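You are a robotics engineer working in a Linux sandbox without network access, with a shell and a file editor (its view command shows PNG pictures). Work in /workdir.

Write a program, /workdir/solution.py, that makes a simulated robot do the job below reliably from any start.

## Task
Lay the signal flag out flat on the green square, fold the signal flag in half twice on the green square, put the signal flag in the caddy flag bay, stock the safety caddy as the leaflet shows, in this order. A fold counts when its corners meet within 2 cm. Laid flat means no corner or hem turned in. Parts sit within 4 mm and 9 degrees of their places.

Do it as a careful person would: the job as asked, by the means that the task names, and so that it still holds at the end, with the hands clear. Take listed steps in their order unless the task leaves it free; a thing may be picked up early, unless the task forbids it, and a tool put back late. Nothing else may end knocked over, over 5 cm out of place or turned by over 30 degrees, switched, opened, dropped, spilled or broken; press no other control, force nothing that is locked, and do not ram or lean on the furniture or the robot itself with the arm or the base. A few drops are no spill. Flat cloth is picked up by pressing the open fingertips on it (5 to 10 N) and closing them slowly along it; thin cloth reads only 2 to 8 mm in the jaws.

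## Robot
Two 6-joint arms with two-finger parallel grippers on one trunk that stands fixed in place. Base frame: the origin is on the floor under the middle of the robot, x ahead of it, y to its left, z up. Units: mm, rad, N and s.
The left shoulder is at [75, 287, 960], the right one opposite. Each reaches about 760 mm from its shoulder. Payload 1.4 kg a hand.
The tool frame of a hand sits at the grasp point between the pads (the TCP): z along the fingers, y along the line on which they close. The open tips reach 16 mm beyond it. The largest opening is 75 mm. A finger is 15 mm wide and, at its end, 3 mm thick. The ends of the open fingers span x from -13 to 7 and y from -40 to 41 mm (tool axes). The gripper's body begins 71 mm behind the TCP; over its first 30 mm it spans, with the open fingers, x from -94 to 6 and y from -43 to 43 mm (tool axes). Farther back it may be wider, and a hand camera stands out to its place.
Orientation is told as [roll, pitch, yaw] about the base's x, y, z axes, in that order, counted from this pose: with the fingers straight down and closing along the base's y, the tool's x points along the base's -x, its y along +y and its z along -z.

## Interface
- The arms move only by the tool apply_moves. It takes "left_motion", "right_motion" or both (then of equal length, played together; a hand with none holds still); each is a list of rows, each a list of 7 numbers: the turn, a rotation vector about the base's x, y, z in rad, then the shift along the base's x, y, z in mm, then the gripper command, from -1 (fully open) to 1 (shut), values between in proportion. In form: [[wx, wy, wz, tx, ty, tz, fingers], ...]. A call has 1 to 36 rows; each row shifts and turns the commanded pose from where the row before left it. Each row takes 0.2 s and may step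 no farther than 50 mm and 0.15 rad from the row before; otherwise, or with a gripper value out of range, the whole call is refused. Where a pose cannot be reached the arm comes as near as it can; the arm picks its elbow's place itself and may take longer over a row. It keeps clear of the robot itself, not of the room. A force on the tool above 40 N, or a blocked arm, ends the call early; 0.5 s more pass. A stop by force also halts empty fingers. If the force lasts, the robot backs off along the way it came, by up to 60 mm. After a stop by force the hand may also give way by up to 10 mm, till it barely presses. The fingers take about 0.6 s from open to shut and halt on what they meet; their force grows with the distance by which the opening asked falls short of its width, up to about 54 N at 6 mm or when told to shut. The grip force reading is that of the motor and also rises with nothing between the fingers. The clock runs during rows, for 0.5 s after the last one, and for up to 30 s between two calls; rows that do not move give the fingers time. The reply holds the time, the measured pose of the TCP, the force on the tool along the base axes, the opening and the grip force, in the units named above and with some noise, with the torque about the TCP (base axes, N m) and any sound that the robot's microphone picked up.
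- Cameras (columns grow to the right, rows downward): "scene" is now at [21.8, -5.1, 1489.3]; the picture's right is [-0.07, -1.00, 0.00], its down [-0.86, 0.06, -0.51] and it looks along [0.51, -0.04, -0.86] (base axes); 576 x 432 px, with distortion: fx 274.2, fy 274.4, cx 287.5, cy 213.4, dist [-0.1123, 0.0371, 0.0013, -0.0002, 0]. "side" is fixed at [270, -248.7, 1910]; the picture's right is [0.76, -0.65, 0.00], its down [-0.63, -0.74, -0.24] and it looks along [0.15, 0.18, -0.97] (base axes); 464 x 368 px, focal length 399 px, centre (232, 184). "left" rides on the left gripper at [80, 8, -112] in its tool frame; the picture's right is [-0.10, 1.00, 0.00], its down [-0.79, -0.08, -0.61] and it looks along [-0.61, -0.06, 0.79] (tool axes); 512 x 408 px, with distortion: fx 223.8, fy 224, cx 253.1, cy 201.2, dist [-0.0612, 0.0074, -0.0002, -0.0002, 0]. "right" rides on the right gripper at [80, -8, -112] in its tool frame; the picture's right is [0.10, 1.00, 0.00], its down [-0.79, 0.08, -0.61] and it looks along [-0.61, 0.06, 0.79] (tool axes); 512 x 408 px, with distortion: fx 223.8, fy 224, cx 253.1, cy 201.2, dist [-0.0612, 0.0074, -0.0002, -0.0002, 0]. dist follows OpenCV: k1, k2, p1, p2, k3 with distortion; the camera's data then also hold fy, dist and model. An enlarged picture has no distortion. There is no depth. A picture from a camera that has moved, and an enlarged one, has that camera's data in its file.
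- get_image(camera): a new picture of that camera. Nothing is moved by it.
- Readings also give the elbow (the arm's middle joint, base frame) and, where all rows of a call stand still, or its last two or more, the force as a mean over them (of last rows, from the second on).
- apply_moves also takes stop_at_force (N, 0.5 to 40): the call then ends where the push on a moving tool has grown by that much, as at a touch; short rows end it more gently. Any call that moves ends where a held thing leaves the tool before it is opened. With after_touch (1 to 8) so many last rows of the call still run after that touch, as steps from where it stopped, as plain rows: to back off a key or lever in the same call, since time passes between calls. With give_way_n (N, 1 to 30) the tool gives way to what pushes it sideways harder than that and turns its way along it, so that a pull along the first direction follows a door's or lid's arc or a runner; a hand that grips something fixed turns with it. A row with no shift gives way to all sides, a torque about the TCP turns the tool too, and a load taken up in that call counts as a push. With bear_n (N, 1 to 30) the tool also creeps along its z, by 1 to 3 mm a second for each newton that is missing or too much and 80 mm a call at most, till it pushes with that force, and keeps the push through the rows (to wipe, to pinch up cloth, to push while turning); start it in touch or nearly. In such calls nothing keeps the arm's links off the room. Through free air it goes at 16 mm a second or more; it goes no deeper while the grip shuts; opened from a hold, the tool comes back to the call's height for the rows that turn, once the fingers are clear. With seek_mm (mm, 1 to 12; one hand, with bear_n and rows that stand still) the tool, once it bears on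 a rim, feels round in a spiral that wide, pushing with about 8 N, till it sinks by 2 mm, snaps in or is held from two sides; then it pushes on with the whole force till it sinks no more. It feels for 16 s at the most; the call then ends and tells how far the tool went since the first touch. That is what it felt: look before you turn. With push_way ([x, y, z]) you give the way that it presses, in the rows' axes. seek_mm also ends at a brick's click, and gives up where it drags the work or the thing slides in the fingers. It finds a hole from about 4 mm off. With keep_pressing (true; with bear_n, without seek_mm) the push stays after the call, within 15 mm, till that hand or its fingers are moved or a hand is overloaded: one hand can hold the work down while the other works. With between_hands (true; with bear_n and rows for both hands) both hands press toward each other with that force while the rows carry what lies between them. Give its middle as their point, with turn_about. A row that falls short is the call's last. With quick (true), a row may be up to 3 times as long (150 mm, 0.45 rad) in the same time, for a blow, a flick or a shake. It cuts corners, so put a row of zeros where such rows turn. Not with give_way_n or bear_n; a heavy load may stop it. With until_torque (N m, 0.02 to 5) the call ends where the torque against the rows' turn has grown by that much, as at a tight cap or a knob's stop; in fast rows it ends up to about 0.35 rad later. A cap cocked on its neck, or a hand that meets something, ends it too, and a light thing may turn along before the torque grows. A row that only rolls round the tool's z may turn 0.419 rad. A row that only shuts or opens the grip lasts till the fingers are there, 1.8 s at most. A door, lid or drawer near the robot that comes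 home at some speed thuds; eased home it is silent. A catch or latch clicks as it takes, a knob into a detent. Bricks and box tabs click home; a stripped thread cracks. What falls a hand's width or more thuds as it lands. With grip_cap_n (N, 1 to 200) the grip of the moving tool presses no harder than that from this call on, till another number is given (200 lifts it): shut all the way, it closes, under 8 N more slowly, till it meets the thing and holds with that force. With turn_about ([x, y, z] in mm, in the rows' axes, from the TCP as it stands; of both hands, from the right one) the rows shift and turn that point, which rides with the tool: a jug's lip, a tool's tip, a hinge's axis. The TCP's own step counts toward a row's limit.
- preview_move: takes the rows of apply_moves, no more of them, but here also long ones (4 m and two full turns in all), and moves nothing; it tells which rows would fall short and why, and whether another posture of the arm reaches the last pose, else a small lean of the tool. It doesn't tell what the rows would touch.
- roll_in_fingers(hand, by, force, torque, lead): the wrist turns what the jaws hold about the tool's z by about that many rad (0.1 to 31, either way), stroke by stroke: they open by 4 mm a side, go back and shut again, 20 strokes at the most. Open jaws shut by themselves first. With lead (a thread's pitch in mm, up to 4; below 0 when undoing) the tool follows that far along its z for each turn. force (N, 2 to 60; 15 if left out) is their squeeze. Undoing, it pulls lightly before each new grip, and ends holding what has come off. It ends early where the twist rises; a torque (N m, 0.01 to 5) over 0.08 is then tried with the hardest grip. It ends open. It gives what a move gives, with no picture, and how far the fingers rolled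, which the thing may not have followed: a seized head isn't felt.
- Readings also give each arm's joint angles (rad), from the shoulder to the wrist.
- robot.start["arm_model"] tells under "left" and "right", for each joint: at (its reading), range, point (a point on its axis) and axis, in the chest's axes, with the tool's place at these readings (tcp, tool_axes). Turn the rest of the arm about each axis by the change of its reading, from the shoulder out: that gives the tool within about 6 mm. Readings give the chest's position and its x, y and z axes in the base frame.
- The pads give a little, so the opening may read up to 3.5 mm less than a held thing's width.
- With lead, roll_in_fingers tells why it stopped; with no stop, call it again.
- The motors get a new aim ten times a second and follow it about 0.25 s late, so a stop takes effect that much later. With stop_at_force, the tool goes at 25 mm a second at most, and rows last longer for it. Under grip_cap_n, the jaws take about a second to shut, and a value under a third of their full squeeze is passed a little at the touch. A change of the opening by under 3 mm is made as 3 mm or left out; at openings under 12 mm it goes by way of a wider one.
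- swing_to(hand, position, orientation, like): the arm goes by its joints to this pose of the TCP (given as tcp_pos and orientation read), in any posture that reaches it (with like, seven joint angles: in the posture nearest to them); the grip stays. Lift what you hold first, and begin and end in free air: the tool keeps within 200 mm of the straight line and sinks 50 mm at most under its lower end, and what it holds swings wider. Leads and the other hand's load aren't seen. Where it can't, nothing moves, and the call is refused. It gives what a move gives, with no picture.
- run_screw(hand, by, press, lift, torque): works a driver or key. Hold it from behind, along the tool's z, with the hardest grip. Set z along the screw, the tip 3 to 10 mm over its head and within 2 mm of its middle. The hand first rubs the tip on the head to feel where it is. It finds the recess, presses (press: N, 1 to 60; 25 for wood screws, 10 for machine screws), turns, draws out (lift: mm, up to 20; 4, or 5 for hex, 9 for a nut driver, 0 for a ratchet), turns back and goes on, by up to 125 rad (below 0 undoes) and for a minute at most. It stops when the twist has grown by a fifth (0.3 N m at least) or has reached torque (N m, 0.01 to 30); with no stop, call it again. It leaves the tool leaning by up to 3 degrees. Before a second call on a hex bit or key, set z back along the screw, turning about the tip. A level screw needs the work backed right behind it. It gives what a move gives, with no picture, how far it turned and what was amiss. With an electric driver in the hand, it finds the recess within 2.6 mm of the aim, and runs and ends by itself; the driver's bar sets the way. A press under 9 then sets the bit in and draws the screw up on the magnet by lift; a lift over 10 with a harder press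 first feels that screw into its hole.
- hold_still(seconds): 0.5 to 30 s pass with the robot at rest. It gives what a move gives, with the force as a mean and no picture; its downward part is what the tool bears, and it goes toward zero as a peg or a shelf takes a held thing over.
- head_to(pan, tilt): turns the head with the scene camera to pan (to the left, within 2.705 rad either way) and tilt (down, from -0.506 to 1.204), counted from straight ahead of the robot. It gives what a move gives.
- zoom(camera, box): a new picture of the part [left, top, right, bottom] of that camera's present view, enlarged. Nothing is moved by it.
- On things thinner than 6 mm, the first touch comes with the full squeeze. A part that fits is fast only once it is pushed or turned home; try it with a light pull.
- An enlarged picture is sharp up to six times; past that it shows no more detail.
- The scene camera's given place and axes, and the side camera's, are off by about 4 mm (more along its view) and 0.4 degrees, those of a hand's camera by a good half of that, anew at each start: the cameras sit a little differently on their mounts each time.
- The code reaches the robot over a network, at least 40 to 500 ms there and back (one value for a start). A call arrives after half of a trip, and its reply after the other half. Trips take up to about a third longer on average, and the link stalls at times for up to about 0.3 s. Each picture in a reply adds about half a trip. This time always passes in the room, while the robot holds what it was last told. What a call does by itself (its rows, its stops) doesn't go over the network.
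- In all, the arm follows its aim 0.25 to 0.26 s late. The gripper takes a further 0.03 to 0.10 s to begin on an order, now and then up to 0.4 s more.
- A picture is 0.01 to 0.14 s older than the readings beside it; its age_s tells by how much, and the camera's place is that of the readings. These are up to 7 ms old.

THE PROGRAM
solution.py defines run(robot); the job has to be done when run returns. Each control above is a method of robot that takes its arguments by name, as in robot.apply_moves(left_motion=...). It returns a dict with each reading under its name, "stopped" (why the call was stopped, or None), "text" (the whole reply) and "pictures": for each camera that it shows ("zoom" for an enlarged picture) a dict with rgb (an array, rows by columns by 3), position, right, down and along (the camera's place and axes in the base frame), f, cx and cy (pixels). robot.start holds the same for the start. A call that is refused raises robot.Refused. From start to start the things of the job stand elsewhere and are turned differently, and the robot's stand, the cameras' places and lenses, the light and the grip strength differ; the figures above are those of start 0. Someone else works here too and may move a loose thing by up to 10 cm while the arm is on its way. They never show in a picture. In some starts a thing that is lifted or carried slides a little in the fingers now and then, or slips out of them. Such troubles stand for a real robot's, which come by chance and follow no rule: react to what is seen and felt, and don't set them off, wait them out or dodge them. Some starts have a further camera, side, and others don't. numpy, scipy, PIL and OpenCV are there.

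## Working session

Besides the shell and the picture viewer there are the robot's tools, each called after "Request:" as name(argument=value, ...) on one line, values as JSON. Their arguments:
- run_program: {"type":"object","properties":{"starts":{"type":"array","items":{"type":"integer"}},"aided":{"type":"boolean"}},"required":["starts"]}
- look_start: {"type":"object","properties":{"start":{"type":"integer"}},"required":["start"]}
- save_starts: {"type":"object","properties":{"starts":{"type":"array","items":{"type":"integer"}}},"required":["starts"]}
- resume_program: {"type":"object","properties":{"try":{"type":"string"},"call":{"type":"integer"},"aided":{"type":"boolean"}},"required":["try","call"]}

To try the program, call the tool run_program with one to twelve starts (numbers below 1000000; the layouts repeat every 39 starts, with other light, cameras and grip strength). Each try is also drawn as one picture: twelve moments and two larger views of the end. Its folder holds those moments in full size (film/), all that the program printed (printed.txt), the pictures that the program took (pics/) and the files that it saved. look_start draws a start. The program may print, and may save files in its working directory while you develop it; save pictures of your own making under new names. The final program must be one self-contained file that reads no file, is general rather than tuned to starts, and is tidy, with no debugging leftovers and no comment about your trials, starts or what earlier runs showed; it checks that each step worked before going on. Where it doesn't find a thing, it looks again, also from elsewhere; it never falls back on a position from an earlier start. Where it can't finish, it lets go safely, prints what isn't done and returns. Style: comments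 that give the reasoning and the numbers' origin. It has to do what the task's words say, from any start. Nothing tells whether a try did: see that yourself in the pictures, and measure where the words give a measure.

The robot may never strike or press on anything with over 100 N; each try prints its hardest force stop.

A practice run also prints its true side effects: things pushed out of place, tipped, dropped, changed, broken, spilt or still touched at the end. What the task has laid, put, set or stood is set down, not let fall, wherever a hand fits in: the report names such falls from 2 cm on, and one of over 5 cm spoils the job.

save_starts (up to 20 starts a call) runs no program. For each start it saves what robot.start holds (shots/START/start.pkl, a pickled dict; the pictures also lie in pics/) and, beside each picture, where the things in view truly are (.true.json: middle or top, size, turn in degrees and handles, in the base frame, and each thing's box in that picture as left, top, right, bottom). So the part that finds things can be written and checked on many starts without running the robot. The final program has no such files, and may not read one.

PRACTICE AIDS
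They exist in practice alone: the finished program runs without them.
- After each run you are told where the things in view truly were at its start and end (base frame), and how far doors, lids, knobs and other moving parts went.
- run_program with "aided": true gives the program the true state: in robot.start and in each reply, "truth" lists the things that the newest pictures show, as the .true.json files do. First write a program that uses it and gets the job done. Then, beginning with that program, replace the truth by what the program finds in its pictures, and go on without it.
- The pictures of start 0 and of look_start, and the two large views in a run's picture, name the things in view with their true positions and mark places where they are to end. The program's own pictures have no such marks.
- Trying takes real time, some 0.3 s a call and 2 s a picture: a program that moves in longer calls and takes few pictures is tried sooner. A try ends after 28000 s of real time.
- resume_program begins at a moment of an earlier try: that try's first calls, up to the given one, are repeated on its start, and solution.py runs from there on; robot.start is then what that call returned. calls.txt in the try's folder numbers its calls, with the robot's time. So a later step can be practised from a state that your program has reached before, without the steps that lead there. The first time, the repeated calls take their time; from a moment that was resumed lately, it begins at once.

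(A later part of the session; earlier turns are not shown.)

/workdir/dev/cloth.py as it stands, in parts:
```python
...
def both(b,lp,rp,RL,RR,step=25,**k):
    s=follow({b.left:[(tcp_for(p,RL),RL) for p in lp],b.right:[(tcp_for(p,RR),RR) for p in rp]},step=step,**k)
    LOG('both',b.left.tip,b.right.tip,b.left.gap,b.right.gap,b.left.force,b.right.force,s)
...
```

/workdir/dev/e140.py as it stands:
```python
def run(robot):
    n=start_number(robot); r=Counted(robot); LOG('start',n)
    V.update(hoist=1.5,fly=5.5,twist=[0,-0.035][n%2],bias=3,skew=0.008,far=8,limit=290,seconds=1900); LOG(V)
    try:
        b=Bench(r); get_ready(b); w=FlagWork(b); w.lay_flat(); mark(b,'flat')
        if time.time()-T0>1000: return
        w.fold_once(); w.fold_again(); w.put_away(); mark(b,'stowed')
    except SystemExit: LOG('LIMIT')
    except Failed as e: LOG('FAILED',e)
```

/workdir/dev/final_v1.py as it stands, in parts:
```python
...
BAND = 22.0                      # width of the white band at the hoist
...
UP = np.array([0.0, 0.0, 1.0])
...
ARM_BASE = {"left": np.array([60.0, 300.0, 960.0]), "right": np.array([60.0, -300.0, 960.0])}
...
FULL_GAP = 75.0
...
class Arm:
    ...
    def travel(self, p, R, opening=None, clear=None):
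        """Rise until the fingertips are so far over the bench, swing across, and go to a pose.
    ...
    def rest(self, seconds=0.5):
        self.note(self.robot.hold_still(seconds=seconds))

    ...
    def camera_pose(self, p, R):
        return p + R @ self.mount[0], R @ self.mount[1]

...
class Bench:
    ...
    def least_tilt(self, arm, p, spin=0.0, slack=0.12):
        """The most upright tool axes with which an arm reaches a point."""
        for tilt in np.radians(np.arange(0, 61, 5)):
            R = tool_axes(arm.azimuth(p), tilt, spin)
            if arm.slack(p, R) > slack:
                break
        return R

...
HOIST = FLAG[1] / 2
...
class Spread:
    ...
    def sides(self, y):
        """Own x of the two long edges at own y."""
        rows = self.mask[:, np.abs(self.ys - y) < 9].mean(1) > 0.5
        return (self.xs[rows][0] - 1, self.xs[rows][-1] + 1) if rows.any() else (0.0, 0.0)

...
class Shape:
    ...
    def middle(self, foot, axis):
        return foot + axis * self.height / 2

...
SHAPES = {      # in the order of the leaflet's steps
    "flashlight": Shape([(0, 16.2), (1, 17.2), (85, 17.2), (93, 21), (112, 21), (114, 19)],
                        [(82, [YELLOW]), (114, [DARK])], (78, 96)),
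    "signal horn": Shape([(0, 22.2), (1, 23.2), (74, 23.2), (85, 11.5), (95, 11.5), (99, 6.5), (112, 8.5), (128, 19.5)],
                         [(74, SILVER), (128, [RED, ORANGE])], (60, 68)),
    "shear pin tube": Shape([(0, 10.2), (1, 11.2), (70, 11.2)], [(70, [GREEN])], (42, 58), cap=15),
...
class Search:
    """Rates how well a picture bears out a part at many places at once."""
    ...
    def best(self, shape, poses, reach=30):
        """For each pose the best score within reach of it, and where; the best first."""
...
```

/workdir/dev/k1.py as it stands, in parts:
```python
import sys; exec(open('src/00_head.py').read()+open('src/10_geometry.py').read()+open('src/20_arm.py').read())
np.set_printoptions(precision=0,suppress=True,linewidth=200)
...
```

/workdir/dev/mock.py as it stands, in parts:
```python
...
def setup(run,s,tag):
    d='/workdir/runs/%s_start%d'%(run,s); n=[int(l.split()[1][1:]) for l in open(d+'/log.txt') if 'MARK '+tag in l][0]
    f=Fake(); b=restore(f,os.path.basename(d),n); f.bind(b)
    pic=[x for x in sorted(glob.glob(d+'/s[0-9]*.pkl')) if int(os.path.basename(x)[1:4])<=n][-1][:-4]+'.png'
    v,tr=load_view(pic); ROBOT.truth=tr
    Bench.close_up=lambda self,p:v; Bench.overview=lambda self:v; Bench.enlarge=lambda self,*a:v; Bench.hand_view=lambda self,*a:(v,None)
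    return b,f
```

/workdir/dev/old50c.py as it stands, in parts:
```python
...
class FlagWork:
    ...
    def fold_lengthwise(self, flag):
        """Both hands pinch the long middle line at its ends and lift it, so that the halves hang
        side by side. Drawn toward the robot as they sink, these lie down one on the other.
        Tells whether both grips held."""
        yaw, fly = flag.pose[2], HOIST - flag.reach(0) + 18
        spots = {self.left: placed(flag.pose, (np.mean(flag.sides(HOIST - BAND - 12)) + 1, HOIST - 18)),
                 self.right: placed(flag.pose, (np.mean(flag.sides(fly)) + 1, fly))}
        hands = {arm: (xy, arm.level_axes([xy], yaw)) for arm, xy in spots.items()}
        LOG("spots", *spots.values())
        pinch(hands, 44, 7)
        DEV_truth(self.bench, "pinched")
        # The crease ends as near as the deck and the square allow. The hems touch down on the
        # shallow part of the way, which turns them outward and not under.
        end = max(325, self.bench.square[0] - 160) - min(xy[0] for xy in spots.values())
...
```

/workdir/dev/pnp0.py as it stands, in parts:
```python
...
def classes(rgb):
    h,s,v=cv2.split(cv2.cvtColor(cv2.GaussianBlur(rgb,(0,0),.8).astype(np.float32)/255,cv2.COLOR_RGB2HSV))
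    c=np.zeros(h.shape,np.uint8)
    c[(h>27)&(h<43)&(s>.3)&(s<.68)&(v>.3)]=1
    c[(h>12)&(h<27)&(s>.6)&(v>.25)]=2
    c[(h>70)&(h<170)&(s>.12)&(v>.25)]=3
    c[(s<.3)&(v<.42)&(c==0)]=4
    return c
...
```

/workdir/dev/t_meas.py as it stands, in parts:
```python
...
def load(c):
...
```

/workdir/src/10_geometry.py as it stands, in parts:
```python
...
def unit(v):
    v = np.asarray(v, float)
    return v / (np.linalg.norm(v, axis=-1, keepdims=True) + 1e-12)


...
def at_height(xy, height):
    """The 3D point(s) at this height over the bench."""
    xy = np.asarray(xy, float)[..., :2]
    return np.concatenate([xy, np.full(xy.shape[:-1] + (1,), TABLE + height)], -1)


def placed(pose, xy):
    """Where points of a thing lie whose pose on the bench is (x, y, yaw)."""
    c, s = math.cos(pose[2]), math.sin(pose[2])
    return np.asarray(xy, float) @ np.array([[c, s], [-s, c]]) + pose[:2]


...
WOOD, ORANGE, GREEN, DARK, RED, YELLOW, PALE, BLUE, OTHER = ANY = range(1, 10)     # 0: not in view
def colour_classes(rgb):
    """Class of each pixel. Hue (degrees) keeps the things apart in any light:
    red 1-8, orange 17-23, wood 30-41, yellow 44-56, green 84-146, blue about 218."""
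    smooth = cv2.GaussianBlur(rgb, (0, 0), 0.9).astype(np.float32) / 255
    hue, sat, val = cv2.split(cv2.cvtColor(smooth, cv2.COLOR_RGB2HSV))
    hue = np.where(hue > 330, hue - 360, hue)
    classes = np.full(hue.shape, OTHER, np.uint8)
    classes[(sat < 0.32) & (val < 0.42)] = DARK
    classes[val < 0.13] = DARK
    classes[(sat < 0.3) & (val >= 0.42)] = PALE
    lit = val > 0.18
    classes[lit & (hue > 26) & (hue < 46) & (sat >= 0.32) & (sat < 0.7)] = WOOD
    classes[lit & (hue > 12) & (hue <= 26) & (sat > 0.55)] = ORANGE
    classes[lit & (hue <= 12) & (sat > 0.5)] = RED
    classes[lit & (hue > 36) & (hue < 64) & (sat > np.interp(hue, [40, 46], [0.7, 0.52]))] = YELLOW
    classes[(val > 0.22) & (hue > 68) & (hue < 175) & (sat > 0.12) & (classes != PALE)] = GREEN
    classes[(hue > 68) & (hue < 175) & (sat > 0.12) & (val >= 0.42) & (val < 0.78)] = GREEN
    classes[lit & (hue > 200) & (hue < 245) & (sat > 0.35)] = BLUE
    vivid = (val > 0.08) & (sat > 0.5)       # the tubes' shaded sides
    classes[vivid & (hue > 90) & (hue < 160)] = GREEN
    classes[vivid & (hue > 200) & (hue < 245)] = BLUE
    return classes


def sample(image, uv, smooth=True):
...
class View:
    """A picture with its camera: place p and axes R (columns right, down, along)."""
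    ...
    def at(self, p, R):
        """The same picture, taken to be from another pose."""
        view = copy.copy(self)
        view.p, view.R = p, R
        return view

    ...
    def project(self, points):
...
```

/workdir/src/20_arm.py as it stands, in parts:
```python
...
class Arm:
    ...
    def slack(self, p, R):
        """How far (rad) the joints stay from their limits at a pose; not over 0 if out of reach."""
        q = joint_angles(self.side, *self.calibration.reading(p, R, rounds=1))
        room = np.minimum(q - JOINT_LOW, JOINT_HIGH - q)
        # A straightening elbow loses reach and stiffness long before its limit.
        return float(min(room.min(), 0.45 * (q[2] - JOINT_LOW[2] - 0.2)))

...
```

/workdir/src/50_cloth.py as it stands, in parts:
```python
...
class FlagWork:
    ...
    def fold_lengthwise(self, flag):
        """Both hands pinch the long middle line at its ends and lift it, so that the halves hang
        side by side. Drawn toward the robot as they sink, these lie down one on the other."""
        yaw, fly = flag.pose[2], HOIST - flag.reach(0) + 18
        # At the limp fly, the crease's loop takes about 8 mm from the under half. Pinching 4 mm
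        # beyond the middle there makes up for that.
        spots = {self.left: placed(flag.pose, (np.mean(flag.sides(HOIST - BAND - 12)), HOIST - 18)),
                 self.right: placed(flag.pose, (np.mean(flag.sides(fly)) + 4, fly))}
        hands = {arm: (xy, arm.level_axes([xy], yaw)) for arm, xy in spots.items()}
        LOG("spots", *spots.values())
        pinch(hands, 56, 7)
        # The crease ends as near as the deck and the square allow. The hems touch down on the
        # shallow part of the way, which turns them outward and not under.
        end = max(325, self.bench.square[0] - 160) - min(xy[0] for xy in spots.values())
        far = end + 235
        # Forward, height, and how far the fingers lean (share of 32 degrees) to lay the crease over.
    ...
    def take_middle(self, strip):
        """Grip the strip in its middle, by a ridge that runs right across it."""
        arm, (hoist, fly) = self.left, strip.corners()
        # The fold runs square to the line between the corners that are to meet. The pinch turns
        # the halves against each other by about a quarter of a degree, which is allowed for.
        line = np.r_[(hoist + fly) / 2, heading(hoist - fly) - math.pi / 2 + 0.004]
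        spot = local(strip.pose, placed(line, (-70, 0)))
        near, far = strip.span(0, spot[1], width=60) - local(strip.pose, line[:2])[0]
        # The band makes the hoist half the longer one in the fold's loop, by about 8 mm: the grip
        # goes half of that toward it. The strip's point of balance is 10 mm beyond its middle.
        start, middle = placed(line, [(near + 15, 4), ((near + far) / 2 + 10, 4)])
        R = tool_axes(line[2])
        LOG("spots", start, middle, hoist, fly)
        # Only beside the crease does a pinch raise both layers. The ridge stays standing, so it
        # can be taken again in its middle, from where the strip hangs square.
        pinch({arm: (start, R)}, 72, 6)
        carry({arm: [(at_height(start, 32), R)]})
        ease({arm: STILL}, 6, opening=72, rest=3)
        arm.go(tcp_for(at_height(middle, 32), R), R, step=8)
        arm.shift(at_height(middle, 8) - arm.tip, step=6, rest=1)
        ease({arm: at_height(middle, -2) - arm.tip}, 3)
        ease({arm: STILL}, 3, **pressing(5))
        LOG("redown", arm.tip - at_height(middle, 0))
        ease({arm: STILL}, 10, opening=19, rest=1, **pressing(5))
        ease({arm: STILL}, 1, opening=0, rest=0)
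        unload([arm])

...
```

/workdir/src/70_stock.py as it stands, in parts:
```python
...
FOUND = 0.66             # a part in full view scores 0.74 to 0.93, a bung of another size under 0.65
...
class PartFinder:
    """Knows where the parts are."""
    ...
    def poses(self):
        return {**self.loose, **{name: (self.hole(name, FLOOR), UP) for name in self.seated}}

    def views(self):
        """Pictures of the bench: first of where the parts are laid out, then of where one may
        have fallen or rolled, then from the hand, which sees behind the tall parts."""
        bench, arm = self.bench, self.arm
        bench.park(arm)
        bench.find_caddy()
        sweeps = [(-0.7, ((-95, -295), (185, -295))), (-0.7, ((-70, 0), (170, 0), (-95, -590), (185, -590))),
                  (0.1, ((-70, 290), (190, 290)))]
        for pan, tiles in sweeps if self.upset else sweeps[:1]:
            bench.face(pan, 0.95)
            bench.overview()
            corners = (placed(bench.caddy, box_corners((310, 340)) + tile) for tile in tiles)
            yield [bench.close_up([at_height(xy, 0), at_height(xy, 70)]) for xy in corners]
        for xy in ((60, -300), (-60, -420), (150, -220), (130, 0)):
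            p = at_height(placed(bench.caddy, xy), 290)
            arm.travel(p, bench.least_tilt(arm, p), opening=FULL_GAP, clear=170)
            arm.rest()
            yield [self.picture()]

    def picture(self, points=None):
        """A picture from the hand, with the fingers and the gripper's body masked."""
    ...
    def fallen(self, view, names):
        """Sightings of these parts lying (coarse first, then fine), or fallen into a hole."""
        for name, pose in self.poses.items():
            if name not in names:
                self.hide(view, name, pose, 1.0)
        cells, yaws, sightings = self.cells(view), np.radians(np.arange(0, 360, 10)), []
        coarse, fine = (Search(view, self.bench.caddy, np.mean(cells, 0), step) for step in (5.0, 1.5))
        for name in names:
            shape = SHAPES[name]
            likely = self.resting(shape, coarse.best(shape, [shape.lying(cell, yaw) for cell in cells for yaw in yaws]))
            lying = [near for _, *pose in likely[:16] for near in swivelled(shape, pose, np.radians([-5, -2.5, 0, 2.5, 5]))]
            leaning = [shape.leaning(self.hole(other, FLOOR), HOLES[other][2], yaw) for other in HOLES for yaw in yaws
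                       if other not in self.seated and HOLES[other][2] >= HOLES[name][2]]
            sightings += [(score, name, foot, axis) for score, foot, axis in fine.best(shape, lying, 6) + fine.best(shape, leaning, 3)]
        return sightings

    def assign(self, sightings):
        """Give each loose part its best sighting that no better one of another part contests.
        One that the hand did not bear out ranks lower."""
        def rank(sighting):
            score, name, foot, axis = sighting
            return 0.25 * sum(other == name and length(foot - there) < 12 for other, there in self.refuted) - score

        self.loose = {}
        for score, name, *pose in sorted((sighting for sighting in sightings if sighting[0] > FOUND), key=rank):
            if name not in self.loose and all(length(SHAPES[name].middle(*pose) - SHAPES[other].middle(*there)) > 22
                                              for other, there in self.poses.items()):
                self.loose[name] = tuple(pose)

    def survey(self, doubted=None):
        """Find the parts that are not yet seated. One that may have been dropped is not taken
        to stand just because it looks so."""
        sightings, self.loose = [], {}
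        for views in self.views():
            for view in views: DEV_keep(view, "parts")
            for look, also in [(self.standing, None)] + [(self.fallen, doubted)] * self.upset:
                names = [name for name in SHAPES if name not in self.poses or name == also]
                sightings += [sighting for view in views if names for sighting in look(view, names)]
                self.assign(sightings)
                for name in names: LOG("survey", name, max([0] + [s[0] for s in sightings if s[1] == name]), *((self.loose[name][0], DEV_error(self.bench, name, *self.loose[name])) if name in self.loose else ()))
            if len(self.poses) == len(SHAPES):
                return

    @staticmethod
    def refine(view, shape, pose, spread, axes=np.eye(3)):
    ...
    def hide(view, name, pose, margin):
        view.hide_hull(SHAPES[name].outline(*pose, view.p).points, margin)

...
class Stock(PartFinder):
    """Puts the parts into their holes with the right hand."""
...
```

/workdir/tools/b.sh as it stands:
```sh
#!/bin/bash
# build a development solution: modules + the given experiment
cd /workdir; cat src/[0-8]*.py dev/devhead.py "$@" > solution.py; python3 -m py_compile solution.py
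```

View /workdir/v/m.png

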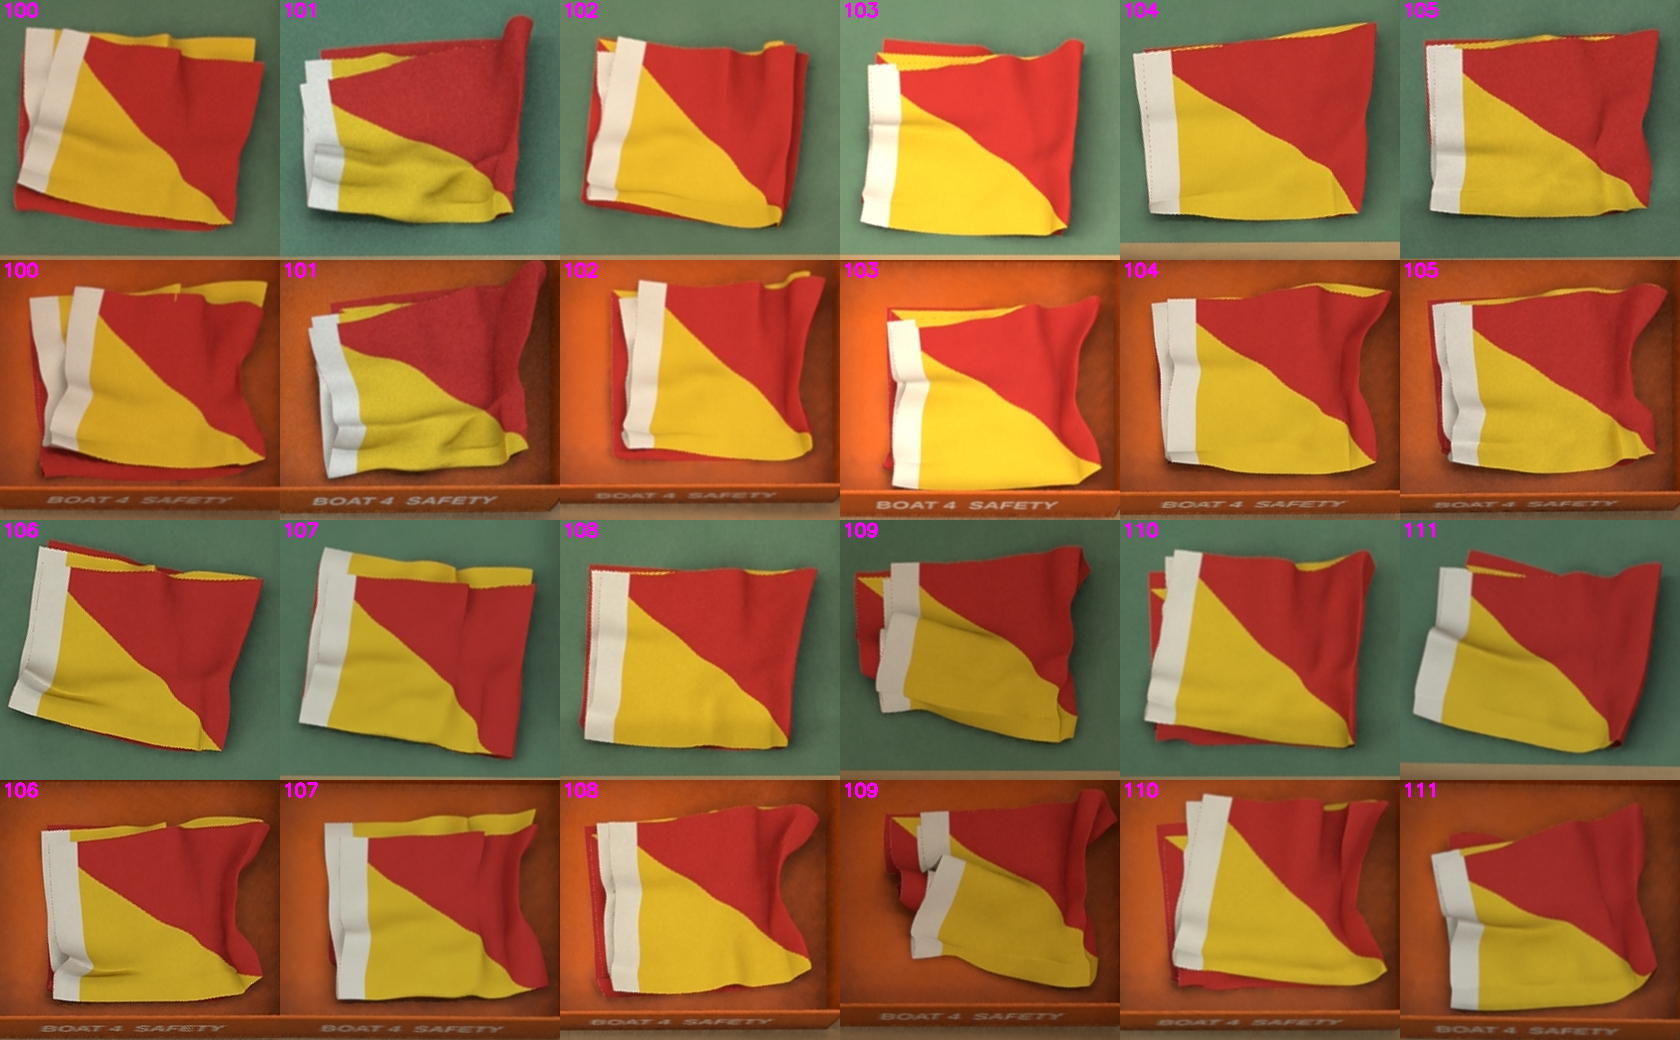

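```bash
cd /workdir; cp src/70_stock.py dev/old70z.py; python3 - <<'E'
def edit(p,*pairs):
    s=open(p).read()
    for a,b in pairs:
        assert s.count(a)==1,a
        s=s.replace(a,b)
    open(p,'w').write(s)
edit('src/10_geometry.py',("""    classes[vivid & (hue > 200) & (hue < 245)] = BLUE
""","""    classes[vivid & (hue > 200) & (hue < 245)] = BLUE
    # Where the blue tube mirrors the bench in warm light, its saturation sinks to about 0.2.
    classes[(hue > 215) & (hue < 265) & (sat > 0.17) & (val > 0.27) & (val < 0.55)] = BLUE
"""))
edit('src/70_stock.py',
("""        for xy in ((60, -300), (-60, -420), (150, -220), (130, 0)):
            p = at_height(placed(bench.caddy, xy), 290)
            arm.travel(p, bench.least_tilt(arm, p), opening=FULL_GAP, clear=170)
            arm.rest()
            yield [self.picture()]
""","""        for xy in ((30, -250), (170, -280), (-120, -300), (30, -430), (80, 0)):
            arm.travel(*self.overlooking(placed(bench.caddy, xy)), opening=FULL_GAP, clear=170)
            arm.rest()
            yield [self.picture()]

    def overlooking(self, xy):
        \"\"\"A pose from which the hand's camera has a spot midway between its picture's upper edge
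        and the fingertips, which show in row 175.\"\"\"
        arm, base = self.arm, ARM_BASE["right"][:2]
        places = [at_height(base + reach * unit(xy - base), 270) for reach in range(250, 460, 20)]
        return min(((p, self.bench.least_tilt(arm, p)) for p in places),
                   key=lambda pose: abs(arm.lens.at(*arm.camera_pose(*pose)).project(at_height(xy, 50))[1] - 90))
"""),
("""        for name, pose in self.poses.items():
            if name not in names:
                self.hide(view, name, pose, 1.0)
        cells, yaws, sightings""","""        cells, yaws, sightings"""),
("def assign(self, sightings):","def assign(self, sightings, least=FOUND):"),
("if sighting[0] > FOUND)","if sighting[0] > least)"),
("""            for look, also in [(self.standing, None)] + [(self.fallen, doubted)] * self.upset:
                names = [name for name in SHAPES if name not in self.poses or name == also]
                sightings += [sighting for view in views if names for sighting in look(view, names)]
                self.assign(sightings)
""","""            # Each search masks what has been found, so the second sees parts that stand behind others.
            for look in [self.standing] * 2 + [self.fallen] * self.upset:
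                names = [name for name in SHAPES if name not in self.poses or name == doubted]
                for view in views if names else ():
                    for name in self.poses.keys() - names:
                        self.hide(view, name, self.poses[name], 1.0)
                    sightings += look(view, names)
                self.assign(sightings)
"""),
("""            if len(self.poses) == len(SHAPES):
                return
""","""            if len(self.poses) == len(SHAPES):
                return
        self.assign(sightings, least=0.5)       # half hidden; the hand looks again before it grips
"""))
edit('src/50_cloth.py',
("""        # At the limp fly, the crease's loop takes about 8 mm from the under half. Pinching 4 mm
        # beyond the middle there makes up for that.
""","""        # The crease's loop takes about 2 mm from the under half at the hoist, and 6 mm at the limp
        # fly. Pinching half as much beyond the middle makes up for that.
"""),
("(np.mean(flag.sides(HOIST - BAND - 12)), HOIST - 18)","(np.mean(flag.sides(HOIST - BAND - 12)) + 1, HOIST - 18)"),
("np.mean(flag.sides(fly)) + 4","np.mean(flag.sides(fly)) + 3"),
("""        # The band makes the hoist half the longer one in the fold's loop, by about 8 mm: the grip
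        # goes half of that toward it. The strip's point of balance is 10 mm beyond its middle.
""","""        # The band makes the hoist half come out about 8 mm longer, and stowing draws it back by 5.
        # A grip 2 mm toward it suits both. The strip balances 10 mm beyond its middle.
"""),
("[(near + 15, 4), ((near + far) / 2 + 10, 4)]","[(near + 15, 2), ((near + far) / 2 + 10, 2)]"))
E
python3 tools/final.py /tmp/f2.py | grep -v "unused local"; cat > /tmp/a3.py <<'E'
import json,cv2,numpy as np,time,types,glob,re
exec(open('/tmp/f2.py').read())
old={}; exec(open('/workdir/dev/final_v1.py').read(),old)
np.set_printoptions(precision=2,suppress=True,linewidth=200)
def view(f):
    d=json.load(open(f+'.json')); d['rgb']=cv2.imread(f+'.png')[:,:,::-1]; return View(d)
Q='/workdir/runs/141_start102/pics/'; P='/workdir/runs/141_start108/pics/'
for f in ('435_zoom','448_zoom'):
    v=view(Q+f); s=Search(v,np.array([400,-135,0.]),np.array([485,-342,740.]),1.5)
    print(f,max((s.best(SHAPES['spare plug tube'],[(np.array([485+x,-342+y,740.]),UP)],21)[0][:2] for x in (-30,0,30) for y in (-30,0,30)),key=lambda e:e[0]))
def finder(caddy,views):
    b=types.SimpleNamespace(right=None,caddy=np.array(caddy,float)); f=PartFinder(b); f.views=lambda:iter([views]); return f
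t=time.time(); f=finder((408,-177,0),[view(P+'279_zoom'),view(P+'280_zoom')])
oa=f.assign
def asg(s,least=FOUND):
    oa(s,least); print(least,{n:round(float(max([0]+[x[0] for x in s if x[1]==n])),2) for n in SHAPES},len(f.loose))
f.assign=asg; f.survey(); print({n:p[0][:2] for n,p in f.loose.items()},time.time()-t)
# what else turns blue
worst=[]
for s in range(100,112):
    for g in sorted(glob.glob('/workdir/runs/141_start%d/pics/*.png'%s))[2::5]:
        rgb=np.ascontiguousarray(cv2.imread(g)[:,:,::-1]); a,b=old['colour_classes'](rgb),colour_classes(rgb); worst.append((int((a!=b).sum()),g[14:]))
print(sorted(worst)[::-1][:8],time.time()-t)
E
python3 /tmp/a3.py
```

```text
lines 2238 longest 140 over120 14
435_zoom (np.float64(0.6207111419945461), array([ 498.5, -351. ,  740. ]))
448_zoom (np.float64(0.5430856892637222), array([ 494., -354.,  740.]))
0.66 {'flashlight': 0.54, 'signal horn': 0.84, 'shear pin tube': 0.9, 'spare plug tube': 0.67, 'large bung': 0.78, 'medium bung': 0.77, 'small bung': 0.78, 'patch tub': 0.87} 7
0.66 {'flashlight': 0.86, 'signal horn': 0.84, 'shear pin tube': 0.9, 'spare plug tube': 0.67, 'large bung': 0.78, 'medium bung': 0.77, 'small bung': 0.78, 'patch tub': 0.87} 8
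{'shear pin tube': array([ 278., -523.]), 'patch tub': array([ 274., -419.]), 'flashlight': array([ 528., -411.]), 'signal horn': array([ 438., -353.]), 'small bung': array([ 402., -577.]), 'large bung': array([ 300., -349.]), 'medium bung': array([ 444., -423.]), 'spare plug tube': array([ 210., -365.])} 18.41648578643799
[(5104, '141_start102/pics/355_zoom.png'), (2442, '141_start102/pics/422_zoom.png'), (1283, '141_start108/pics/317_right.png'), (1230, '141_start104/pics/372_zoom.png'), (921, '141_start107/pics/409_zoom.png'), (442, '141_start108/pics/290_right.png'), (405, '141_start107/pics/367_zoom.png'), (374, '141_start102/pics/052_right.png')] 21.021201848983765
```

```bash
cd /workdir; tools/b.sh dev/e140.py; cat > /tmp/m7.py <<'E'
exec(open('/workdir/dev/mock.py').read())
b,f=setup('137',79,'one'); st=Stock(b); a=b.right
for c in ((400,-285),(400,-135),(500,-235),(550,-135),(450,-85)):
    b.caddy=np.array([*c,0.]); cover=[]
    g=np.array([(x,y) for x in range(-200,281,40) for y in range(-440,-159,40)]); ok=np.zeros(len(g),bool)
    for xy in ((30, -250), (170, -280), (-120, -300), (30, -430), (80, 0)):
        t=placed(b.caddy,xy); p,R=st.overlooking(t); v=a.lens.at(*a.camera_pose(p,R)); a.travel(p,R,opening=FULL_GAP,clear=170)
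        print(c,xy,p.round(),round(math.degrees(math.acos(min(1,-R[2,2])))),v.project(at_height(t,50)).round(),round(a.slack(p,R),2))
        w=placed(b.caddy,g); lo,hi=v.project(at_height(w,0)),v.project(at_height(w,100)); ok|=(lo[:,1]>8)&(hi[:,1]<170)&(np.abs(hi[:,0]-253)<235)
    print('covered',ok.mean(),f.low)
E
python3 /tmp/m7.py; cat > /tmp/a4.py <<'E'
import json,cv2,numpy as np
exec(open('/tmp/f2.py').read())
out=[]
pal=np.random.RandomState(3).randint(0,255,(16,3)).astype(np.uint8); pal[BLUE]=(255,0,0); pal[WOOD]=(90,150,200); pal[DARK]=(30,30,30); pal[PALE]=(240,240,240); pal[OTHER]=(255,0,255)
for f in ('102/pics/435_zoom','102/pics/448_zoom','102/pics/052_right'):
    im=cv2.imread('/workdir/runs/141_start'+f+'.png'); out.append(np.vstack([im,pal[colour_classes(np.ascontiguousarray(im[:,:,::-1]))]]))
    h=cv2.cvtColor(cv2.GaussianBlur(im,(0,0),.9).astype(np.float32)/255,cv2.COLOR_BGR2HSV)
    if '448' in f: print(h[80:140:6,250:284:6].round(2).tolist()[::3])
cv2.imwrite('/workdir/v/m.png',np.hstack(out))
E
python3 /tmp/a4.py; sed -n '/def take(/,/def stock/p' src/70_stock.py | grep -v "LOG(" | head -175
```

```text
(400, -285) (30, -250) [ 406. -520. 1010.] 15 [255.  78.] 0.22
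(400, -285) (170, -280) [ 459. -507. 1010.] 20 [250. 123.] 0.22
(400, -285) (-120, -300) [ 262. -561. 1010.] 10 [253.  94.] 0.23
(400, -285) (30, -430) [ 359. -636. 1010.] 20 [251. 114.] 0.22
(400, -285) (80, 0) [ 450. -286. 1010.] 15 [255.  80.] 0.26
covered 0.8461538461538461 0.2180299995113766
(400, -135) (30, -250) [ 401. -378. 1010.] 10 [253.  94.] 0.2
(400, -135) (170, -280) [ 499. -399. 1010.] 20 [253.  94.] 0.22
(400, -135) (-120, -300) [ 273. -431. 1010.] 5 [254.  93.] 0.18
(400, -135) (30, -430) [ 393. -539. 1010.] 15 [254.  90.] 0.22
(400, -135) (80, 0) [ 442. -150. 1010.] 15 [254.  88.] 0.21
covered 0.9230769230769231 0.1776745375807721
(500, -235) (30, -250) [ 479. -465. 1010.] 20 [255.  82.] 0.22
(500, -235) (170, -280) [ 484. -450. 1010.] 20 [247. 155.] 0.22
(500, -235) (-120, -300) [ 358. -519. 1010.] 10 [254.  92.] 0.17
(500, -235) (30, -430) [ 415. -576. 1010.] 20 [249. 133.] 0.22
(500, -235) (80, 0) [ 507. -244. 1010.] 20 [253.  95.] 0.21
covered 0.8173076923076923 0.16930930627089816
(550, -135) (30, -250) [ 504. -373. 1010.] 20 [253.  97.] 0.22
(550, -135) (170, -280) [ 503. -377. 1010.] 20 [246. 163.] 0.22
(550, -135) (-120, -300) [ 408. -427. 1010.] 10 [254.  90.] 0.17
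(550, -135) (30, -430) [ 461. -504. 1010.] 20 [250. 128.] 0.22
(550, -135) (80, 0) [ 492. -175. 1010.] 20 [250. 132.] 0.21
covered 0.7788461538461539 0.16838219997463835
(450, -85) (30, -250) [ 449. -332. 1010.] 10 [253.  95.] 0.12
(450, -85) (170, -280) [ 507. -352. 1010.] 20 [251. 118.] 0.22
(450, -85) (-120, -300) [ 318. -381. 1010.] 5 [253.  96.] 0.17
(450, -85) (30, -430) [ 443. -496. 1010.] 15 [254.  88.] 0.15
(450, -85) (80, 0) [ 469. -113. 1010.] 20 [254.  90.] 0.21
covered 0.9038461538461539 0.12103617346156029
[[[32.2400016784668, 0.44999998807907104, 0.5899999737739563], [25.709999084472656, 0.30000001192092896, 0.46000000834465027], [267.2699890136719, 0.15000000596046448, 0.28999999165534973], [244.2899932861328, 0.17000000178813934, 0.3100000023841858], [245.0, 0.15000000596046448, 0.3100000023841858], [9.229999542236328, 0.15000000596046448, 0.33000001311302185]], [[265.0, 0.12999999523162842, 0.36000001430511475], [243.3300018310547, 0.1899999976158142, 0.36000001430511475], [234.2899932861328, 0.2199999988079071, 0.3700000047683716], [232.8000030517578, 0.25999999046325684, 0.3799999952316284], [229.66000366210938, 0.2800000011920929, 0.4000000059604645], [230.77000427246094, 0.25, 0.4000000059604645]], [[240.0, 0.20000000298023224, 0.4000000059604645], [229.2899932861328, 0.2800000011920929, 0.4000000059604645], [226.8800048828125, 0.3100000023841858, 0.4000000059604645], [225.0, 0.3499999940395355, 0.4099999964237213], [226.6699981689453, 0.3400000035762787, 0.41999998688697815], [227.02999877929688, 0.3400000035762787, 0.41999998688697815]], [[230.77000427246094, 0.25, 0.4099999964237213], [228.75, 0.3100000023841858, 0.4000000059604645], [225.41000366210938, 0.36000001430511475, 0.4000000059604645], [225.7899932861328, 0.3700000047683716, 0.4000000059604645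], [225.0, 0.3799999952316284, 0.4099999964237213], [225.0, 0.3700000047683716, 0.41999998688697815]]]
    def take(self, name):
        """Pick a part up. Gives its grasp, or None if it could not be had where it was last seen."""
        arm, shape = self.arm, SHAPES[name]
        grasp = self.plan(name)
        if grasp:
            self.hover(shape.middle(*grasp.source), grasp.taking, grasp.opening)
            grasp = self.confirm(name) and self.plan(name)
        if not grasp:
            return None
        (foot, axis), R = grasp.source, grasp.taking
        grip = self.grip_point(shape, grasp.source, grasp.height)
        over = at_height(grip, max(top for *_, top in self.posts({name: grasp.source})) + 22)
        arm.travel(at_height(grip, self.skyline + 30) - R @ GRIP_IN_TOOL, R, grasp.opening, clear=self.skyline + 18)
        arm.go(over - R @ GRIP_IN_TOOL, R, step=14)
        # Each stage steers out what friction left of the one before.
        for goal in (over - 5 * UP, over - 10 * UP, grip + 5 * UP, grip):
            p, axes = arm.pose
            stopped = arm.shift(goal - p - axes @ GRIP_IN_TOOL, step=5, rest=1, stop_at_force=9)
            p, axes = arm.pose
            if stopped and length(p + axes @ GRIP_IN_TOOL - grip) > 7:
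                self.withdraw()
                return None
        arm.fingers(0, rows=5, rest=1)
        p, axes = arm.pose
        if arm.gap < 2 * shape.radius(grasp.height) - 5:
            arm.fingers(grasp.opening)
            self.withdraw()
            return None
        # The fingers have centred the part between them.
        grasp.held = axes.T @ (foot - p) * (1, 0, 1), unit(axes.T @ axis * (1, 0, 1))
        del self.loose[name]
        return grasp

    @property
    def holds(self):
        return self.arm.opening == 0 and self.arm.gap > 5

    def withdraw(self):
        p, R = self.arm.aimed
        self.arm.go(np.r_[p[:2], max(p[2], TABLE + self.skyline + 35)], R, step=18)

    def held_pose(self, grasp):
        p, R = self.arm.pose
        return p + R @ grasp.held[0], R @ grasp.held[1]

    def carry(self, name, grasp, goal, R):
        """Take the held part's foot to a point, no higher than the way asks for, so that a
        fall would be short. Gives whether it got there."""
        arm, shape = self.arm, SHAPES[name]
        foot, axis = grasp.held
        across = np.array([frame_of(axis) @ (*toward(angle), 0) for angle in np.arange(8) * math.pi / 4])
        # The part is taken to hang 12 mm lower, as it may slide in the fingers.
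        body = np.vstack([hand_points(arm.gap)] + [foot + height * axis + across * shape.width / 2
                                                   for height in np.linspace(-12, shape.height, 5)])
        start, end = arm.aimed, (goal - R @ foot, R)
        for rise in np.arange(45, 220, 10):
            a, b = ((np.r_[p[:2], max(p[2], TABLE + rise - (R @ foot)[2])], R) for p, R in (start, end))
            way = [a, *arm.sweep(a, b, 16)]
            if self.clearance(np.array([p + body @ R.T for p, R in way[1:-1]]), self.poses).min() > 10:
                break
        if DEV_drop(self, name, a, way): return False
        return not (arm.go(*a, step=15) or arm.follow(way[2::2], step=22) or arm.go(*end, step=14, rest=2)) and self.holds

    def steer(self, grasp, spot, axis, step=3.0, **options):
        """Move the command by what the held part lacks to have its foot at a spot, along an axis."""
        arm, (foot, now) = self.arm, self.held_pose(grasp)
        lean = turn(np.cross(now, axis))
        goal = arm.aim[0] + spot - foot + (lean - np.eye(3)) @ (arm.pose[0] - foot), lean @ arm.aim[1]
        return arm.play([row[arm] for row in divide({arm: arm.aim}, {arm: goal}, step)] + [goal], **options)

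    def sink(self, grasp, level):
        """Lower the held part's foot to a level, and give how much of the way is left. Friction
        in the joints can feel like a touch, so only one that comes twice at a place counts."""
        left = self.held_pose(grasp)[0][2] - level
        for _ in range(4):
            before = left
            self.arm.shift(-left * UP, step=2.5, rest=1, stop_at_force=6)
            left = self.held_pose(grasp)[0][2] - level
            if left < 3.5 or left > before - 1.5:
                break
        return left

    def let_go(self, grasp):
        self.arm.fingers(grasp.release, rows=3, rest=1)
        self.withdraw()

    def set_down(self, name, grasp, pose, R):
        """Set the held part down in a pose."""
        if self.carry(name, grasp, pose[0] + 30 * UP, R):
            self.steer(grasp, pose[0] + 22 * UP, pose[1], step=5, stop_at_force=8)
            self.sink(grasp, pose[0][2] - 3)
            self.loose[name] = np.r_[self.held_pose(grasp)[0][:2], pose[0][2]], pose[1]
            self.let_go(grasp)
            if pose[1][2] < 0.5:
                self.laid.add(name)

    def find_held(self, view, shape, foot, axis, side):
        """The held part's pose in a picture from the hand, given where it was gripped."""
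        search = Search(view, self.bench.caddy, foot, 1.0)
        # It may have slid down between the pads: its foot is the first full arc below the grip.
        outline, slides = shape.outline(foot, axis, view.p, spacing=1.0), np.arange(-18, 36.0)
        arc = ((outline.points - foot) @ axis < 3) & (np.abs(outline.along @ axis) < 0.1)
        scores = np.max([search.edge_score(outline.points[arc], outline.along[arc], aside * side - np.outer(slides, axis))
                         for aside in range(-3, 4)], axis=0)
        if scores.max() < 0.35:
            return foot, axis
        slide = slides[np.argmax((scores > 0.7 * scores.max()) & (scores >= np.r_[scores[1:], 0]))]
        # Under 6 mm across the view, it is rather standing off to the front or back, which looks alike.
        level = foot[2] - slide * (slide * length(unit(foot - view.p)[:2]) > 6)
        foot = view.slid_to(foot - slide * axis, level)
        # Its size in the picture tells how far along the line of sight it is.
        ray, outline = unit(foot - view.p), shape.outline(foot, axis, view.p, spacing=2.0)
        grid = np.stack(np.meshgrid(np.arange(-24, 7.0), np.arange(-3, 3.1, 0.5), [-1.5, 0, 1.5]), -1).reshape(-1, 3)
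        shifts = grid @ np.array([ray, side, np.cross(side, ray)])
        scores = search.edge_score(outline.points, outline.along, shifts) - 3e-4 * grid[:, 0] ** 2
        foot, axis = self.refine(view, shape, (foot + shifts[scores.argmax()], axis),
                                 [0.015, 0.02, 0.001, 2, 6, 6], np.c_[np.cross(side, axis), side, axis])
        # Size and level err alike, by about 2 mm; when far apart, it is the level that is wrong.
        by_level = view.slid_to(foot, level)
        farther = np.interp((foot - by_level) @ ray, [-40, -8, 6], [-40, -6, 4])
        return by_level + farther * unit(foot - view.p), axis

    def measure(self, name, grasp):
        """Find hole and held part in one picture, so that errors of the arm and of the camera's
        mount fall out. Gives whether the hole was made out."""
        bench, hole = self.bench, self.hole(name, FOAM)
        view = self.picture_of(name, self.held_pose(grasp), 14, also=[hole])
        p, R = self.arm.hand_pose(view)
        foot, axis = self.find_held(view, SHAPES[name], *self.held_pose(grasp), R[:, 1])
        for other, pose in {**self.poses, name: (foot, axis)}.items():
            self.hide(view, other, pose, 1.0)

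        def scene(x):
            """The caddy shifted by x[:2] and turned about the hole; the hand lower by x[3]."""
            yaw = bench.caddy[2] + x[2]
            caddy = np.r_[hole[:2] + x[:2] - placed(np.array([0, 0, yaw]), HOLES[name][:2]), yaw]
            return [(view.nudged([0, 0, 0, 0, 0, -x[3]]), caddy_outline(caddy, view.p))]

        fit = Fit(scene, np.zeros(4), [4, 4, 0.015, 2.5], reaches=(18, 12, 8, 5, 3, 2))
        if fit.agreeing <= max(8, 0.5 * fit.found.sum()):
            return False
        bench.caddy = bench.caddy + np.r_[fit.x[:2], 0]
        grasp.held = R.T @ (foot - fit.x[3] * UP - p), R.T @ axis
        return True

    def feed(self, grasp, hole, aside):
        """A hole has 1.3 mm of play, less than the arm's friction leaves. So the part comes down
        3 mm short of it, leaning: its far edge dips in, and the rim leads it to the middle as
        it slides ahead. Gives how deep it got."""
        arm, forces = self.arm, []
        side = unit(arm.pose[1][:, 1] * (1, 1, 0))
        ahead = np.cross(side, UP)
        aim, axis = hole - 3 * ahead + aside * side, unit(UP + LEAN * ahead)
        for height in (24, 15, 8):
            self.steer(grasp, aim + height * UP, axis, step=5 if height > 20 else 3)
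            forces.append(arm.force[2])
        self.steer(grasp, aim - 8 * UP, axis, step=2, stop_at_force=4)
        for _ in range(14):
            off, push = self.held_pose(grasp)[0] - aim, arm.force[2] - np.median(forces)
            if off[2] < -5.5 or off @ ahead > 6 or not self.holds:
                break
            # The soft wrist pushes ahead with 0.35 N a mm, so the foot slides only under a light push.
            down = np.interp(push, [2, 4, 7], [2, 0, -1]) * UP
            if off[2] < 2 or push > 3:
                arm.shift(2 * ahead - down, step=1.6)
            else:
                arm.shift(-np.clip(off, -1, 1) * (1, 1, 0) - down, step=1.6)
        arm.play([arm.read])        # a push against the hole's wall would bind it
        # One that has not plainly dipped in may stand on the rim: it is righted without a push.
        self.steer(grasp, self.held_pose(grasp)[0] - 6 * UP * (off[2] < -5.5), UP, step=4)
        return FOAM - FLOOR - self.sink(grasp, TABLE + FLOOR)

    def insert(self, name, grasp):
        """Put the held part into its hole. Gives whether it went in."""
        arm = self.armTraceback (most recent call last):
  File "/tmp/a4.py", line 9, in <module>
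    cv2.imwrite('/workdir/v/m.png',np.hstack(out))
                                   ~~~~~~~~~^^^^^
    return _nx.concatenate(arrs, 1, dtype=dtype, casting=casting)
           ~~~~~~~~~~~~~~~^^^^^^^^^^^^^^^^^^^^^^^^^^^^^^^^^^^^^^^
ValueError: all the input array dimensions except for the concatenation axis must match exactly, but along dimension 0, the array at index 0 has size 820 and the array at index 2 has size 816
```

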